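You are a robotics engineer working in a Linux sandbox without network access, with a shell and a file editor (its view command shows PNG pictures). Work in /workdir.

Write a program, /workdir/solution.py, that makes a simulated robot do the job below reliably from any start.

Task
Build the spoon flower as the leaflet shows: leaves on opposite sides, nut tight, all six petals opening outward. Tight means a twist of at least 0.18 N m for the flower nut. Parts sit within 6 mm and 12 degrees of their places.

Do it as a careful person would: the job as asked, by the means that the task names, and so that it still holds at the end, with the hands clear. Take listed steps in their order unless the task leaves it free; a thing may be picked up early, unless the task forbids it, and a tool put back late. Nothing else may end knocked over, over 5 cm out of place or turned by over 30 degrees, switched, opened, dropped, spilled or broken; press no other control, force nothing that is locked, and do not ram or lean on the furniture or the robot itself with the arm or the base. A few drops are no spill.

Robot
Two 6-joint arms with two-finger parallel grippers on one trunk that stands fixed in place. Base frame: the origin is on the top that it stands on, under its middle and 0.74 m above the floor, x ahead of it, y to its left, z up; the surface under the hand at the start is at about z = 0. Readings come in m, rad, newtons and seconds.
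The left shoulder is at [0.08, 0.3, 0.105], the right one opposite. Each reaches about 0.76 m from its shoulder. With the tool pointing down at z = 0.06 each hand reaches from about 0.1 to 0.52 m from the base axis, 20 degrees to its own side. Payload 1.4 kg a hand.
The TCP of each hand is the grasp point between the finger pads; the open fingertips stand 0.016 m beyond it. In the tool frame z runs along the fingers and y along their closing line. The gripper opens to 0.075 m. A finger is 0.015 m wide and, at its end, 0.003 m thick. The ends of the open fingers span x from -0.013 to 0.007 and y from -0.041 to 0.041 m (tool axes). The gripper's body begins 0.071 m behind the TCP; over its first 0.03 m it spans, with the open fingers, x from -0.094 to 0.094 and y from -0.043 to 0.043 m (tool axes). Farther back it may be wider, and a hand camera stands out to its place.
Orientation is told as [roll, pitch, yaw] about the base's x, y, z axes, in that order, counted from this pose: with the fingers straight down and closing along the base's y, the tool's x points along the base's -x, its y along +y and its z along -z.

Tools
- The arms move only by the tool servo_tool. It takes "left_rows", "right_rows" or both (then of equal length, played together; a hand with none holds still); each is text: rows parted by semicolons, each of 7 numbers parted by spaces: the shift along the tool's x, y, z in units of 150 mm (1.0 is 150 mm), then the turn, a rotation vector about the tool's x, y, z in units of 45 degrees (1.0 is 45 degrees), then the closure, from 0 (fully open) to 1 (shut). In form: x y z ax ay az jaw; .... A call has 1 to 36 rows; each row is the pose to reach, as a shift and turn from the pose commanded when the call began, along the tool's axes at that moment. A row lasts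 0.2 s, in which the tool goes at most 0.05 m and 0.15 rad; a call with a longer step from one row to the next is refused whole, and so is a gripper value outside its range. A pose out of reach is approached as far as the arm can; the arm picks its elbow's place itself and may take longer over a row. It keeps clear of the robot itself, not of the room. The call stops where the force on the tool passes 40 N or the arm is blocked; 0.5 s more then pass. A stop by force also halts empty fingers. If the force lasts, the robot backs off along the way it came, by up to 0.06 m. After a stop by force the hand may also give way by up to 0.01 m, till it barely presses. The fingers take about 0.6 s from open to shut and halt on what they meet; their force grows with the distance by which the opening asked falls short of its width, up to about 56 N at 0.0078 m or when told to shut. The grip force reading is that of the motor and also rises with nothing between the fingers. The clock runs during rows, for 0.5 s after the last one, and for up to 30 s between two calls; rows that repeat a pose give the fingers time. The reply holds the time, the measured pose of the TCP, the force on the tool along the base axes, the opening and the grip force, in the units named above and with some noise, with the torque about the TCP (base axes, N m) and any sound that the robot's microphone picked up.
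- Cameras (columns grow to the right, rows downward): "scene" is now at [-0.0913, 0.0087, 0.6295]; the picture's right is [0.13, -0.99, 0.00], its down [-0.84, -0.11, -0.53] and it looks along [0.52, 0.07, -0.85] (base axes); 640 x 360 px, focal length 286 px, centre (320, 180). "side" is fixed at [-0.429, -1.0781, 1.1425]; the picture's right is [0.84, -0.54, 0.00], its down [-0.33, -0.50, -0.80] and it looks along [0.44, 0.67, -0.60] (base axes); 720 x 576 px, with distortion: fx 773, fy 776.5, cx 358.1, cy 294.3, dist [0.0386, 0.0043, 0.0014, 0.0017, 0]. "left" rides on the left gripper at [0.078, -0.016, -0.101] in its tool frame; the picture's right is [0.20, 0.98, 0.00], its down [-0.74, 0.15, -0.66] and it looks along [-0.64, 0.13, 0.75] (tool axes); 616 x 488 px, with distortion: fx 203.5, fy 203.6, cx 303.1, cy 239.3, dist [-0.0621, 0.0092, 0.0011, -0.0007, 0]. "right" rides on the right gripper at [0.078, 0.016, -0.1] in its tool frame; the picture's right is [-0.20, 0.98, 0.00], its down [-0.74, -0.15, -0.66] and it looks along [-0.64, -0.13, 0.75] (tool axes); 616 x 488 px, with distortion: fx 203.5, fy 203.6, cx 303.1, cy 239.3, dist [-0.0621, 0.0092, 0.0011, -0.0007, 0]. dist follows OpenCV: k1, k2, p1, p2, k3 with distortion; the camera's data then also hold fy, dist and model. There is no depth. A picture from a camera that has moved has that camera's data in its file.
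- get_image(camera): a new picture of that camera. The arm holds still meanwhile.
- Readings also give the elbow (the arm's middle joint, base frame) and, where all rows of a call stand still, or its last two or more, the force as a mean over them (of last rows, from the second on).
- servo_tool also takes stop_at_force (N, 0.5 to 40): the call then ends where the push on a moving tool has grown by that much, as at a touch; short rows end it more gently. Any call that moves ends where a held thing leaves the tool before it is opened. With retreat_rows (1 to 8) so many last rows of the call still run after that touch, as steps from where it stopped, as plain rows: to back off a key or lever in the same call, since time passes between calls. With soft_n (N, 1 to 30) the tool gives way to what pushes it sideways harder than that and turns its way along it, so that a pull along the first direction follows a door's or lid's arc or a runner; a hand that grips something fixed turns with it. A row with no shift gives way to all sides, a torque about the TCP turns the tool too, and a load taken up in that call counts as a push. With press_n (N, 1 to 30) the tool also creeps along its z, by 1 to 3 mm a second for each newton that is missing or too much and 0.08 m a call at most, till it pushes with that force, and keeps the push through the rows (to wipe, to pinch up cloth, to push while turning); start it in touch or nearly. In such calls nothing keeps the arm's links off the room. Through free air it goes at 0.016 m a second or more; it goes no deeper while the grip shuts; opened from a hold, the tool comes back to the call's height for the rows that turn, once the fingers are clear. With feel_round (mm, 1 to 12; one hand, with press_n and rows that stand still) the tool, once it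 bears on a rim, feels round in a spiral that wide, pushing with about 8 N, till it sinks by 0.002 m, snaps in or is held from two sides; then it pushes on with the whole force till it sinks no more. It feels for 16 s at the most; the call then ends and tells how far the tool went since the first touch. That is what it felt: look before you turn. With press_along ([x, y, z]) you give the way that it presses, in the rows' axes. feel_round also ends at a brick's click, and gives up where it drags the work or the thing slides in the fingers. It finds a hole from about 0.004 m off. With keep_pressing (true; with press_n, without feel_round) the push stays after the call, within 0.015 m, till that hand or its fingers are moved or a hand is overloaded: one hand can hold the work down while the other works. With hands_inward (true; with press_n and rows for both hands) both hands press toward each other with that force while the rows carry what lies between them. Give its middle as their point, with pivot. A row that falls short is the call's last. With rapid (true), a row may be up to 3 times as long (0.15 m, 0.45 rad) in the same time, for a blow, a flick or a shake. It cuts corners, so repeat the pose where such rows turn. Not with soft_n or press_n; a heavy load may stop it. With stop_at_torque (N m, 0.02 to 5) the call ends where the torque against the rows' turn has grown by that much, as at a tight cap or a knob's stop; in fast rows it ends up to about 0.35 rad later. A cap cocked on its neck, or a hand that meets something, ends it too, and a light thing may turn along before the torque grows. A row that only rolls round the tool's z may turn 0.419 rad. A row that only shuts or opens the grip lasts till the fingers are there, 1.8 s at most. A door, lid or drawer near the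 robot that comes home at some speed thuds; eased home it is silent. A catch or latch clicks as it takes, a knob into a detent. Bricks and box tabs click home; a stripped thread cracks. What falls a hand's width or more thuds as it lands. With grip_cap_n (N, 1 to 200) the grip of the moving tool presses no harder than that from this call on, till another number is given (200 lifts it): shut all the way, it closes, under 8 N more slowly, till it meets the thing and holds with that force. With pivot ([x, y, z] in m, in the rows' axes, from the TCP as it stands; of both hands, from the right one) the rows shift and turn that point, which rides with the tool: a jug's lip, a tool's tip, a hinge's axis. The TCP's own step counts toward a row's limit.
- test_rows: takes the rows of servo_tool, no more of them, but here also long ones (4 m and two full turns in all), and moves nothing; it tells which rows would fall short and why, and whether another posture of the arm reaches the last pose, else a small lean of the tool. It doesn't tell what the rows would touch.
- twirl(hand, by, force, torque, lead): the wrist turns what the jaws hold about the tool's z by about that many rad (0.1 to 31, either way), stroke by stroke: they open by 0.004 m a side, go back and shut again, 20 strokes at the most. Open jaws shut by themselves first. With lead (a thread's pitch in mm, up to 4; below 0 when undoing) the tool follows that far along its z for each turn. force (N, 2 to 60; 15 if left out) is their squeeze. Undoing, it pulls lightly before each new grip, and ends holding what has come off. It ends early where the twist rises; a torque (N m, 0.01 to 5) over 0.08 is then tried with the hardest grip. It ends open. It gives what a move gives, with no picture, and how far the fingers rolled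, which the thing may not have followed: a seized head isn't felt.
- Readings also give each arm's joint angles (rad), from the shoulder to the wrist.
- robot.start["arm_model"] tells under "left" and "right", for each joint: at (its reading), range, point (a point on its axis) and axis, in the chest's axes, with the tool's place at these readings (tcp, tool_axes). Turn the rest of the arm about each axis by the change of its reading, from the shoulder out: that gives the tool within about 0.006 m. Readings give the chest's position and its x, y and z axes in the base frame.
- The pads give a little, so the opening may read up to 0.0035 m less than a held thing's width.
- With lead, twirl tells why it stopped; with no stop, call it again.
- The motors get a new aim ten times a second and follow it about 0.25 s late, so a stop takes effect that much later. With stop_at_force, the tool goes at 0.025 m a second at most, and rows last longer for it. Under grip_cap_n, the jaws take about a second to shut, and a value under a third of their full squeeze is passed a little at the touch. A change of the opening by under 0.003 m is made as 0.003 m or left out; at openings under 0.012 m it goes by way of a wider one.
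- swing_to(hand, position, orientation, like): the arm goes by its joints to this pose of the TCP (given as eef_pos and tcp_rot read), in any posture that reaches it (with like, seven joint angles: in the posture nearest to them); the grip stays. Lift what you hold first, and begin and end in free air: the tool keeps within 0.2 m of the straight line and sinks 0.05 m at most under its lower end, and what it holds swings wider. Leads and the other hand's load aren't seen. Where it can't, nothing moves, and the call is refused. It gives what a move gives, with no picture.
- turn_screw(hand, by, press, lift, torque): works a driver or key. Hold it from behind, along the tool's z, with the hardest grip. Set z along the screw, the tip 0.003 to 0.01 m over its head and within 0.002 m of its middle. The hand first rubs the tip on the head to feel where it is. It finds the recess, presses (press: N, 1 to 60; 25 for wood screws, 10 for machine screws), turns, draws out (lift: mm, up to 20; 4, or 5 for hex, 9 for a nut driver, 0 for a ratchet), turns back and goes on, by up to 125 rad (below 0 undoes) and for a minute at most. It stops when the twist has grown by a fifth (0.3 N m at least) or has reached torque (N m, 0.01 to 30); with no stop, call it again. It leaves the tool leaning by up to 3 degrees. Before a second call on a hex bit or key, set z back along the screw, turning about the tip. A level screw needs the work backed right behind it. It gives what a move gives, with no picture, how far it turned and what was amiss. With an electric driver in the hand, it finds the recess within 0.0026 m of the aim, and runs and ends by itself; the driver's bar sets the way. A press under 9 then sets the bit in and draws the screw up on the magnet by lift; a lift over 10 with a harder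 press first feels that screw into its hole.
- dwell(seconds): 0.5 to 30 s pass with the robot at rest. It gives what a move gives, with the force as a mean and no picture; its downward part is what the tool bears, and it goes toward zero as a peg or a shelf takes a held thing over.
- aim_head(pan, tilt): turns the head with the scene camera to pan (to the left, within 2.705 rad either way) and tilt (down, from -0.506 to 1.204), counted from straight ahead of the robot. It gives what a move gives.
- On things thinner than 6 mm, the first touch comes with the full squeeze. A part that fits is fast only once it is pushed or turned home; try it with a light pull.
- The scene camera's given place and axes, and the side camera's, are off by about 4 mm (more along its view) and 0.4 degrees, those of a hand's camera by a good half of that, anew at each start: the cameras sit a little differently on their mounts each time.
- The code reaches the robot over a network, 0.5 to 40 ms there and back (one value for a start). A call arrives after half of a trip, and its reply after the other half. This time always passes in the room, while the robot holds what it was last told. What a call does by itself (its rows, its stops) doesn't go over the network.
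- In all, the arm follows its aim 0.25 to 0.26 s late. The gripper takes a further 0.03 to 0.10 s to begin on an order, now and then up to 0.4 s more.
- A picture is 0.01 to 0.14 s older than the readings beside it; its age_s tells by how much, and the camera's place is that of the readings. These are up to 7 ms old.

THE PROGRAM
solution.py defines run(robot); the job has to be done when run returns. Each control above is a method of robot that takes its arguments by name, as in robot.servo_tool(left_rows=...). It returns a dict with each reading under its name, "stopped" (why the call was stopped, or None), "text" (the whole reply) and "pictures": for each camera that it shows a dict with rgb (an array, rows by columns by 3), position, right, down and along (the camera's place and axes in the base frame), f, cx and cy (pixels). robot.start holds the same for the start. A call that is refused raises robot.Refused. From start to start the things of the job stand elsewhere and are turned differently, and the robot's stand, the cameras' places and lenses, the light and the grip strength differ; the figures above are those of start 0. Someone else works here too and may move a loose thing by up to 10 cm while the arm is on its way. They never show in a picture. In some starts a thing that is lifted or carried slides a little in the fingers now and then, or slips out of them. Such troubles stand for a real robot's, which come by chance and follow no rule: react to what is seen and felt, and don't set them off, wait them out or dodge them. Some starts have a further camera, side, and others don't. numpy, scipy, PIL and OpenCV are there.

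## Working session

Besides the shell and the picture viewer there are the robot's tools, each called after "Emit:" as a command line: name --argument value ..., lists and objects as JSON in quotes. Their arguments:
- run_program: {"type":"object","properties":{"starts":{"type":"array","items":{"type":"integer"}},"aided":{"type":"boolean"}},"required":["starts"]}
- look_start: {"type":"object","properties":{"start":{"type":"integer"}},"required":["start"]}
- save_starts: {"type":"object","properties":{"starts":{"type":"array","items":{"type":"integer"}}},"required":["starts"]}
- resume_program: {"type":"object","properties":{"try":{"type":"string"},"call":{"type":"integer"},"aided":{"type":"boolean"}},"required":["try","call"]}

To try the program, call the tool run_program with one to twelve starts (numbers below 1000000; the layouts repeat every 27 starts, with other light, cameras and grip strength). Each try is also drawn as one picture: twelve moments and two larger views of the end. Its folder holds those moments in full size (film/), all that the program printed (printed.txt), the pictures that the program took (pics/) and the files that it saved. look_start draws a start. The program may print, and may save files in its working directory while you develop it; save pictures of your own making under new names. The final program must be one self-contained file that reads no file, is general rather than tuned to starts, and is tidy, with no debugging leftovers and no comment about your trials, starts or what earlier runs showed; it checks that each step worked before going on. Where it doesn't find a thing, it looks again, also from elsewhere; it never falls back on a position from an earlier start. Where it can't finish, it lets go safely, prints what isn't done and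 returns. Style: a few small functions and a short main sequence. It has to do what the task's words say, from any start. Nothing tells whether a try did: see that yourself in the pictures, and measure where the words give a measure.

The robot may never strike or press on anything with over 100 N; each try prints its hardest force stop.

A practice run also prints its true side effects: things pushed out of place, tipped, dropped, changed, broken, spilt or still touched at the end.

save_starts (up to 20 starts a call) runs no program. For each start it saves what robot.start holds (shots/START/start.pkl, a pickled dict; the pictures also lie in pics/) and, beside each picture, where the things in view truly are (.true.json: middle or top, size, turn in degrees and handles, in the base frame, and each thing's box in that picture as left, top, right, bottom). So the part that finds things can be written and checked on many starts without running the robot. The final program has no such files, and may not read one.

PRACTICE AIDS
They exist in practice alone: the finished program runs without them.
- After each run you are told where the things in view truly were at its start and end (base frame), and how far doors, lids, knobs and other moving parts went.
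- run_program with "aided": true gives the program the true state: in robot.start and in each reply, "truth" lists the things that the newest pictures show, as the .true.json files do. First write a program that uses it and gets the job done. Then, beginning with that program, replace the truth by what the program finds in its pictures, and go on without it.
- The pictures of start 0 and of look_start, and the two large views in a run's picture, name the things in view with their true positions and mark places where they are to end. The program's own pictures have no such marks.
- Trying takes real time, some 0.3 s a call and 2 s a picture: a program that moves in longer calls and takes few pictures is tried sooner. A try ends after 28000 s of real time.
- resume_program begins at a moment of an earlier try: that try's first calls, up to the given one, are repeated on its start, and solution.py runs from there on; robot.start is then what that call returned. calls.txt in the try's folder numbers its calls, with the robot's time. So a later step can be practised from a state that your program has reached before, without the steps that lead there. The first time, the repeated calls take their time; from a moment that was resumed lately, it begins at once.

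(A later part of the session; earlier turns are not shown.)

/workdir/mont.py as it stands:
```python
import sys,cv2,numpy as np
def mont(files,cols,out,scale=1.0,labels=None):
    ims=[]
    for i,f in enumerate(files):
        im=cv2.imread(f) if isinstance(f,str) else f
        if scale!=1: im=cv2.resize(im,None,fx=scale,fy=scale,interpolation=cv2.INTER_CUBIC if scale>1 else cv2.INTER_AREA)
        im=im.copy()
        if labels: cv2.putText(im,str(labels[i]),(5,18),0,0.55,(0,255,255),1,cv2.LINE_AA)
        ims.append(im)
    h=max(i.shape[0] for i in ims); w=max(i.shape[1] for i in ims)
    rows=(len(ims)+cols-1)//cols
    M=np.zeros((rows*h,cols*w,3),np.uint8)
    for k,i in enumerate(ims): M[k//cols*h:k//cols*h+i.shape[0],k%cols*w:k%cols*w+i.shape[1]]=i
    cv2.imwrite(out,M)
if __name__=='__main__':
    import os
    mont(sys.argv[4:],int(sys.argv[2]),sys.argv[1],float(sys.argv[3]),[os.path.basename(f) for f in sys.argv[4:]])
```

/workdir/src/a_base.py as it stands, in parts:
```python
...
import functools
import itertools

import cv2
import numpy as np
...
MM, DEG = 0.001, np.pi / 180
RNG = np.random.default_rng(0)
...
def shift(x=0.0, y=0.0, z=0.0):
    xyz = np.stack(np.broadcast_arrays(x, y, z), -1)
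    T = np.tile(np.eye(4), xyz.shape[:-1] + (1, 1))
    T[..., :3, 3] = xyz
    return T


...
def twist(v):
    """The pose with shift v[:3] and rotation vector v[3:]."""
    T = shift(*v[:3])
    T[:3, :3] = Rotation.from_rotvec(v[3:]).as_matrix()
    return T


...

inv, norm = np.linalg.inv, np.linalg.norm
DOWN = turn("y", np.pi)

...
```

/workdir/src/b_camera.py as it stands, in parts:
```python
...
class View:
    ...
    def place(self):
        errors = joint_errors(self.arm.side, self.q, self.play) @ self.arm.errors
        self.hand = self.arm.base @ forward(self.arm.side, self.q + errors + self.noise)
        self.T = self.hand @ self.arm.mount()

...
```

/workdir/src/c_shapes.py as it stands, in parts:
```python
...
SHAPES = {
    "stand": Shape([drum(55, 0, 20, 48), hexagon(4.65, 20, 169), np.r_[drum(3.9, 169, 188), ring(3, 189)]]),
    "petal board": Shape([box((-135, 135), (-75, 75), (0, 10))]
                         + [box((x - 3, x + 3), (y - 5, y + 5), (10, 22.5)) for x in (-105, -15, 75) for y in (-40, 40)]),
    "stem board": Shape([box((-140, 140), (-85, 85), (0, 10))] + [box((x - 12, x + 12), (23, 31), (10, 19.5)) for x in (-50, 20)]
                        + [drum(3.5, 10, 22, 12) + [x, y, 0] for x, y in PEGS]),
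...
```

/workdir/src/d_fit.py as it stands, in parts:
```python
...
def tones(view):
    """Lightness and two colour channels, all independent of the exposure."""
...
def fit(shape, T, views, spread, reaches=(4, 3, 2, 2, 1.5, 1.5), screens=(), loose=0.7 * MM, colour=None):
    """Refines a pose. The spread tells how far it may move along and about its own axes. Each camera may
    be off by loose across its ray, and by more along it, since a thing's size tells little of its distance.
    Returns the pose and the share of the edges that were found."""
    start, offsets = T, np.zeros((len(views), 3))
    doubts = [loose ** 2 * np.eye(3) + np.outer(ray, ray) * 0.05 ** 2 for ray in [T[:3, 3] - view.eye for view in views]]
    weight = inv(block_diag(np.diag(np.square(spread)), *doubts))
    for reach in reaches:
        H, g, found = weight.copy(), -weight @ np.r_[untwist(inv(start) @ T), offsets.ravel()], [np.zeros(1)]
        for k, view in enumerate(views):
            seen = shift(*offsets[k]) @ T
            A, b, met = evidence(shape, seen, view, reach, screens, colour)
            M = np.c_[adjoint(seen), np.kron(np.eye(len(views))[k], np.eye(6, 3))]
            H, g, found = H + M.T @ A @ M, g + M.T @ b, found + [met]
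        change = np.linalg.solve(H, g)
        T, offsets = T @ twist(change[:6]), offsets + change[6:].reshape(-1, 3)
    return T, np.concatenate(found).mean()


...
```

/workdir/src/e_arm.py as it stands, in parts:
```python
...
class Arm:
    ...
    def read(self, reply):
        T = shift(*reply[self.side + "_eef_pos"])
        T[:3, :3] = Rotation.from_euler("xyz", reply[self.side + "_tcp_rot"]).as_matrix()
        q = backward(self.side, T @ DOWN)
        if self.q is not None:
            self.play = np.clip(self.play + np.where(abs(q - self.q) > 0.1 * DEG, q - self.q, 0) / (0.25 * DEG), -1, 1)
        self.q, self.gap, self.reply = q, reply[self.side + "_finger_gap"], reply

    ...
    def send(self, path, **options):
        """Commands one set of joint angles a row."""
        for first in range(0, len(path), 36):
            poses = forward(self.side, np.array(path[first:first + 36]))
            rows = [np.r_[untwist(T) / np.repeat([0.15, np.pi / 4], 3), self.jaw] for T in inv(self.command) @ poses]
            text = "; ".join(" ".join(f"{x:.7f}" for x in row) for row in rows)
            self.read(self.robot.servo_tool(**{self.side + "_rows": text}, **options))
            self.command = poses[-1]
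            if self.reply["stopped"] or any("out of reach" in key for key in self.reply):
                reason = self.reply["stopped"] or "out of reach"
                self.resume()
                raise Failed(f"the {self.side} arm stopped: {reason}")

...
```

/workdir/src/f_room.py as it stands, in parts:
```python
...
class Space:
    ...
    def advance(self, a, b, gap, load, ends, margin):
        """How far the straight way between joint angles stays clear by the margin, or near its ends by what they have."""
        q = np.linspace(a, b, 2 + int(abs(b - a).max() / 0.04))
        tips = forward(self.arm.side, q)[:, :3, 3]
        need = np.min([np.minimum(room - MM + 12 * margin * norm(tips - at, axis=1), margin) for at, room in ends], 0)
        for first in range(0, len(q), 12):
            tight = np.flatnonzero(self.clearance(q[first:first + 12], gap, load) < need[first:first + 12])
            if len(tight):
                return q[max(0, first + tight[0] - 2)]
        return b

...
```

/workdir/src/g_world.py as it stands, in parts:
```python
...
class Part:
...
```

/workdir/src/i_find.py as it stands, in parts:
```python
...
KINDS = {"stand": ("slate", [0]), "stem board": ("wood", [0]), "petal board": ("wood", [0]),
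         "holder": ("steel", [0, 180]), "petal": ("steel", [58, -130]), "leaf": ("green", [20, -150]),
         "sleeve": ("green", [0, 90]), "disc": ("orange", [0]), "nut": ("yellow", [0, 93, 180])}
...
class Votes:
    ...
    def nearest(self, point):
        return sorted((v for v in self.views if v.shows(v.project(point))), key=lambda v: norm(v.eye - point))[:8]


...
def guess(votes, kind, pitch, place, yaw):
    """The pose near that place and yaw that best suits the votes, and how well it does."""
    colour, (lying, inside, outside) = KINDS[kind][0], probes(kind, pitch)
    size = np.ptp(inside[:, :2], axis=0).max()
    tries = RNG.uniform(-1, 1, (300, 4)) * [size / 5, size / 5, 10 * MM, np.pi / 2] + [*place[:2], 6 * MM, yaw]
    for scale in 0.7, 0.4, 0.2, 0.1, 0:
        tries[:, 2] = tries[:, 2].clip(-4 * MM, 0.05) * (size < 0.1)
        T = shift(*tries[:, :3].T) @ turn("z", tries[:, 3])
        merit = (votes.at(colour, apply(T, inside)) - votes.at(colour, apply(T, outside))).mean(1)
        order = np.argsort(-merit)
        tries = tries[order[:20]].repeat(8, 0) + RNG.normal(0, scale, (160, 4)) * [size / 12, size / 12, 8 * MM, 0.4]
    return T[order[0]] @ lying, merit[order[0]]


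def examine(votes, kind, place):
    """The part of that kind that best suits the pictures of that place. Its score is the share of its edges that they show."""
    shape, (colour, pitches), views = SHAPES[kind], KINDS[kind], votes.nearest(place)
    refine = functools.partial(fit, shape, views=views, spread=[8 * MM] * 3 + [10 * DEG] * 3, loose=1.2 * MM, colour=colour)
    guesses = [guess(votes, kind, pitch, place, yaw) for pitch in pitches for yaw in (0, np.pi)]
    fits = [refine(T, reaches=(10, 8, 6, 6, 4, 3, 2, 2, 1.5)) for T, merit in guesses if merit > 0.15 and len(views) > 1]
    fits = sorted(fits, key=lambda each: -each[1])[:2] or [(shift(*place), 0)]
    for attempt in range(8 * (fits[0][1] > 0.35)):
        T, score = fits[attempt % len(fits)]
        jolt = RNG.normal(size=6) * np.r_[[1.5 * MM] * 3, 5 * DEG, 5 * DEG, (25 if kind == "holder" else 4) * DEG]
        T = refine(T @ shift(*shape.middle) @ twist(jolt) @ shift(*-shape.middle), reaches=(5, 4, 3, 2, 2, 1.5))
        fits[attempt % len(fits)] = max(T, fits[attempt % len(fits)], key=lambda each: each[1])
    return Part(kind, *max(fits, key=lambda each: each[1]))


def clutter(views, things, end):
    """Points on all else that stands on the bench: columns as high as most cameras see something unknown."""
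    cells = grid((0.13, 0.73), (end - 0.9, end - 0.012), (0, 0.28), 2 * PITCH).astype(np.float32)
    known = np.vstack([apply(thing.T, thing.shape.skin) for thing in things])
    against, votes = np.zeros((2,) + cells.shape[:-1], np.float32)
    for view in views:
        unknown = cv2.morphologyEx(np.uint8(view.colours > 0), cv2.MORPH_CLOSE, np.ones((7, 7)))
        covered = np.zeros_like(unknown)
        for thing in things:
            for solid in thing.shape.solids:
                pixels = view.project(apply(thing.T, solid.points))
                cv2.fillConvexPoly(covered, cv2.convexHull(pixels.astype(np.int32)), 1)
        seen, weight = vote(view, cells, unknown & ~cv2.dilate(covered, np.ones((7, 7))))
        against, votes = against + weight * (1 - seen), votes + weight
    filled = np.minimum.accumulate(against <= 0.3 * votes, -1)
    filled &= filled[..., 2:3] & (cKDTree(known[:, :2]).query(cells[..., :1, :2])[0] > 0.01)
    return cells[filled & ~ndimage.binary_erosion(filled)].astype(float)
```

```bash
cd /workdir; python3 - <<'E'
f='src/i_find.py'; s=open(f).read()
s=s.replace("[size / 5, size / 5, 10 * MM, np.pi / 2] + [*place[:2], 6 * MM, yaw]","[size / 5, size / 5, 8 * MM, np.pi / 2] + [*place[:2], 5 * MM, yaw]")
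s=s.replace("tries[:, 2].clip(-4 * MM, 0.05) * (size < 0.1)","tries[:, 2].clip(0, 11 * MM * (size < 0.1))")
a=s.index("def examine("); b=s.index("def clutter(")
s=s[:a]+'''def examine(votes, kind, place):
    """The part of that kind that best suits the pictures of that place. Its score is the share of its edges that they show."""
    shape, (colour, pitches), views = SHAPES[kind], KINDS[kind], votes.nearest(place)

    def refine(T, reaches):
        T, met = fit(shape, T, views, [8 * MM] * 3 + [10 * DEG] * 3, reaches, loose=1.2 * MM, colour=colour)
        return (met - 0.25).sum(), met.mean(), T

    guesses = [guess(votes, kind, pitch, place, yaw) for pitch in pitches for yaw in (0, np.pi)]
    fits = [refine(T, (10, 8, 6, 6, 4, 3, 2, 2, 1.5)) for T, merit in guesses if merit > 0.15 and len(views) > 1]
    fits = sorted(fits, key=first)[-2:] or [(0, 0, shift(*place))]
    for k in [0, -1] * 4 * (fits[-1][1] > 0.35):
        jolt = RNG.normal(size=6) * np.r_[[1.5 * MM] * 3, 5 * DEG, 5 * DEG, (25 if kind == "holder" else 4) * DEG]
        jolted = fits[k][2] @ shift(*shape.middle) @ twist(jolt) @ shift(*-shape.middle)
        fits[k] = max(fits[k], refine(jolted, (5, 4, 3, 2, 2, 1.5)), key=first)
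    _, score, T = max(fits, key=first)
    return Part(kind, T, score)


'''+s[b:]
s=s.replace('''        unknown = cv2.morphologyEx(np.uint8(view.colours > 0), cv2.MORPH_CLOSE, np.ones((7, 7)))
''','''        printed = norm(np.gradient(tones(view)[..., 0]), axis=0) > 0.04
        unknown = cv2.morphologyEx(np.uint8(printed | (view.colours > 0)), cv2.MORPH_CLOSE, np.ones((13, 13)))
''')
open(f,'w').write(s)
f='src/d_fit.py'; s=open(f).read()
s=s.replace("    Returns the pose and the share of the edges that were found.","    Returns the pose and how well each of its edge points is met.").replace("return T, np.concatenate(found).mean()","return T, np.concatenate(found)")
open(f,'w').write(s)
f='src/a_base.py'; s=open(f).read()
s=s.replace("inv, norm = np.linalg.inv, np.linalg.norm\n","inv, norm, first = np.linalg.inv, np.linalg.norm, operator.itemgetter(0)\n").replace("import itertools\n","import itertools\nimport operator\n")
open(f,'w').write(s)
for f in('src/e_arm.py','src/f_room.py'):
    s=open(f).read(); s=s.replace("for first in","for at in").replace("first:first +","at:at +").replace("first + tight","at + tight"); open(f,'w').write(s)
s=open('src/f_room.py').read().replace("norm(tips - at, axis=1), margin) for at, room in ends","norm(tips - tip, axis=1), margin) for tip, room in ends"); open('src/f_room.py','w').write(s)
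E
grep -n "first\|\bat\b" src/e_arm.py src/f_room.py | grep -v '"""'
(OMP_NUM_THREADS=1 python3 t24.py 2 7 11 > /tmp/o1 2>&1 &  OMP_NUM_THREADS=1 python3 t24.py 22 14 19 >/tmp/o2 2>&1; wait; cat /tmp/o1 /tmp/o2); python3 mont.py v/a.png 3 1 /tmp/c{2,7,11,22,14,19}.png
```

```text
src/e_arm.py:54:        for at in range(0, len(path), 36):
src/e_arm.py:55:            poses = forward(self.side, np.array(path[at:at + 36]))
src/f_room.py:88:        for at in range(0, len(q), 12):
src/f_room.py:89:            tight = np.flatnonzero(self.clearance(q[at:at + 12], gap, load) < need[at:at + 12])
src/f_room.py:91:                return q[max(0, at + tight[0] - 2)]
== start 2
Traceback (most recent call last):
  File "/workdir/t24.py", line 13, in <module>
    for p in sorted((examine(Q,k,x) for x in Q.peaks(k,2*n+6)),key=lambda p:-p.score):
             ~~~~~~^^^^^^^^^^^^^^^^^^^^^^^^^^^^^^^^^^^^^^^^^^^^^^^^^^^^^^^^^^^^^^^^^^
  File "/workdir/t24.py", line 13, in <genexpr>
    for p in sorted((examine(Q,k,x) for x in Q.peaks(k,2*n+6)),key=lambda p:-p.score):
                     ~~~~~~~^^^^^^^
  File "/workdir/src/i_find.py", line 116, in examine
    for k in [0, -1] * 4 * (fits[-1][1] > 0.35):
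             ~~~~~~~~~~~~^~~~~~~~~~~~~~~~~~~~~~
TypeError: can't multiply sequence by non-int of type 'numpy.bool'
== start 22
Traceback (most recent call last):
  File "/workdir/t24.py", line 13, in <module>
    for p in sorted((examine(Q,k,x) for x in Q.peaks(k,2*n+6)),key=lambda p:-p.score):
             ~~~~~~^^^^^^^^^^^^^^^^^^^^^^^^^^^^^^^^^^^^^^^^^^^^^^^^^^^^^^^^^^^^^^^^^^
  File "/workdir/t24.py", line 13, in <genexpr>
    for p in sorted((examine(Q,k,x) for x in Q.peaks(k,2*n+6)),key=lambda p:-p.score):
                     ~~~~~~~^^^^^^^
  File "/workdir/src/i_find.py", line 116, in examine
    for k in [0, -1] * 4 * (fits[-1][1] > 0.35):
             ~~~~~~~~~~~~^~~~~~~~~~~~~~~~~~~~~~
TypeError: can't multiply sequence by non-int of type 'numpy.bool'
```

View /workdir/v/a.png

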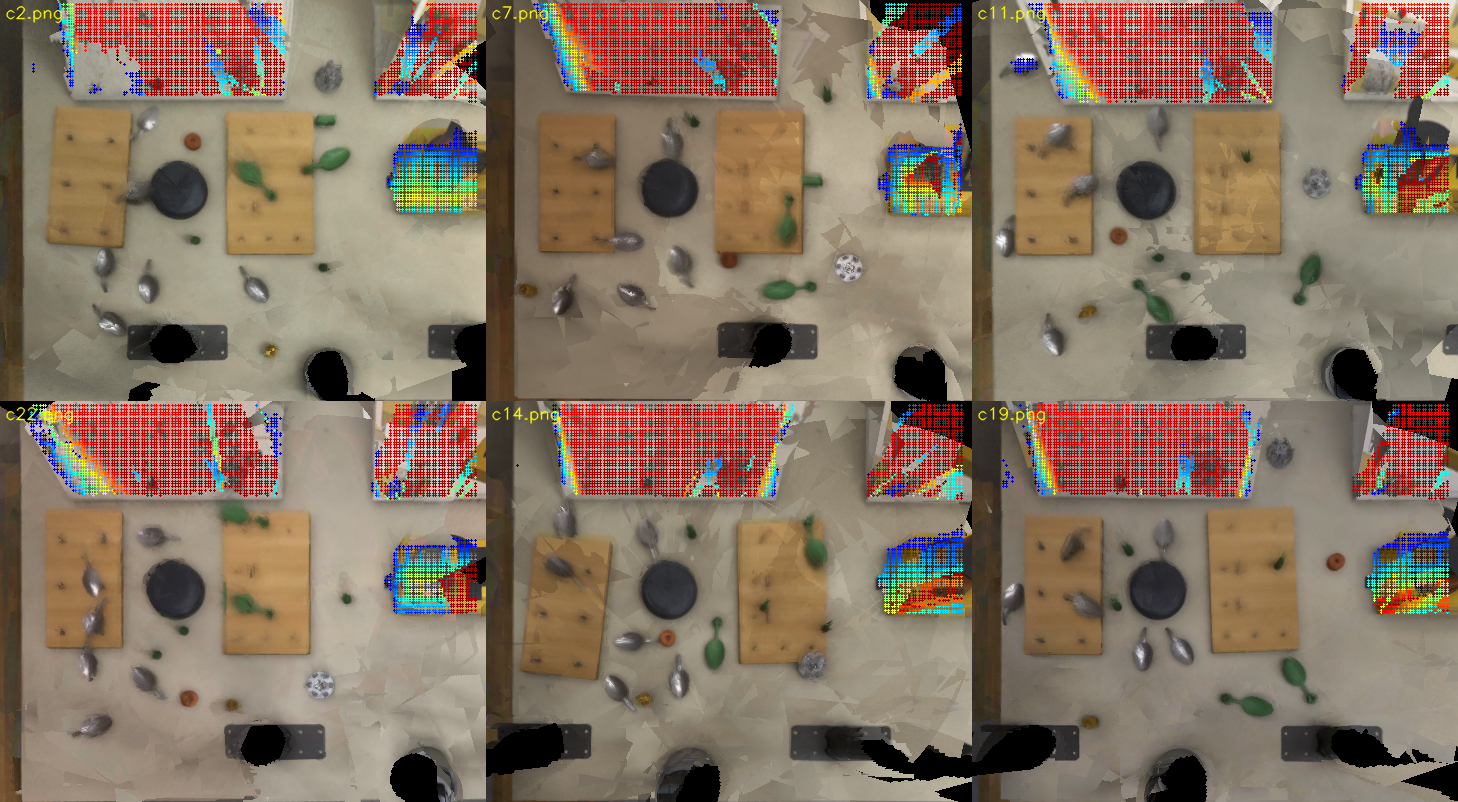

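```bash
cd /workdir; sed -i 's/for k in \[0, -1\] \* 4 \* (fits\[-1\]\[1\] > 0.35):/for k in [0, -1] * (4 if fits[-1][1] > 0.35 else 0):/' src/i_find.py
(OMP_NUM_THREADS=1 python3 t24.py 2 7 11 > /tmp/o1 2>&1 &  OMP_NUM_THREADS=1 python3 t24.py 22 14 19 >/tmp/o2 2>&1; wait; cat /tmp/o1 /tmp/o2); python3 mont.py v/a.png 3 1 /tmp/c{2,7,11,22,14,19}.png
```

```text
== start 2
   holder 0.54[2,2] 0.29[435,2];   petal 0.66[1,3] 0.63[2,1] 0.63[2,2] 0.59[2,1] 0.58[5,3] 0.57[1,179] 0.39[470,177];   leaf 0.71[1,1] 0.60[1,2] 0.22[55,180];   sleeve 0.78[1,28] 0.68[2,0] 0.65[1,0] 0.34[166,10];   disc 0.67[2,3] 0.00[553,0];   nut 0.82[3,1] 0.39[391,75];
 7.8086607456207275 33.04569935798645 1.6724872589111328 25820
== start 7
   holder 0.54[4,0] 0.33[578,17];   petal 0.66[1,2] 0.65[4,0] 0.63[4,1] 0.54[4,3] 0.53[3,2] 0.48[3,5] 0.38[448,92];   leaf 0.70[4,2] 0.69[2,1] 0.31[69,122];   sleeve 0.84[3,90] 0.73[3,1] 0.62[2,1] 0.00[144,0];   disc 0.72[3,33] 0.14[452,25];   nut 0.69[2,1] 0.54[866,21];
 7.202529668807983 30.01916193962097 1.5240297317504883 26600
== start 11
   holder 0.55[2,1] 0.34[503,10];   petal 0.68[2,2] 0.65[1,8] 0.58[16,178] 0.52[6,3] 0.51[2,12] 0.40[14,167] 0.39[422,73];   leaf 0.78[1,1] 0.68[1,2] 0.26[59,96];   sleeve 0.71[1,0] 0.65[4,0] 0.62[1,1] 0.30[81,6];   disc 0.68[1,4] 0.16[321,2];   nut 0.84[3,2] 0.33[599,86];
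 7.09975004196167 30.63414764404297 1.578711986541748 28600
== start 22
   holder 0.55[2,1] 0.34[459,15];   petal 0.78[2,178] 0.65[3,4] 0.62[2,1] 0.58[3,4] 0.58[7,9] 0.45[4,18] 0.39[479,150];   leaf 0.62[3,2] 0.50[5,4] 0.33[37,171];   sleeve 0.75[3,0] 0.70[2,0] 0.59[3,1] 0.42[215,73];   disc 0.70[3,1] 0.00[343,0];   nut 0.66[5,1] 0.26[387,3];
 7.828981637954712 29.36910343170166 1.6516447067260742 25513
== start 14
   holder 0.44[4,10] 0.31[563,11];   petal 0.67[4,38] 0.64[4,2] 0.62[2,2] 0.58[2,2] 0.57[3,1] 0.56[1,5] 0.35[484,177];   leaf 0.73[2,1] 0.70[2,1] 0.16[192,174];   sleeve 0.69[2,0] 0.67[3,1] 0.64[2,0] 0.00[108,0];   disc 0.74[2,1] 0.00[363,0];   nut 0.85[3,1] 0.41[567,15];
 7.299927711486816 29.820598602294922 1.5805137157440186 29421
== start 19
   holder 0.54[3,4] 0.33[602,3];   petal 0.68[2,2] 0.67[2,0] 0.66[3,1] 0.64[3,1] 0.53[3,14] 0.52[3,50] 0.44[445,179];   leaf 0.79[4,2] 0.73[5,1] 0.21[345,35];   sleeve 0.69[3,0] 0.65[1,1] 0.60[2,0] 0.00[175,0];   disc 0.73[3,2] 0.00[168,0];   nut 0.78[5,1] 0.45[620,37];
 7.219442367553711 32.385924339294434 1.6129944324493408 27993
```

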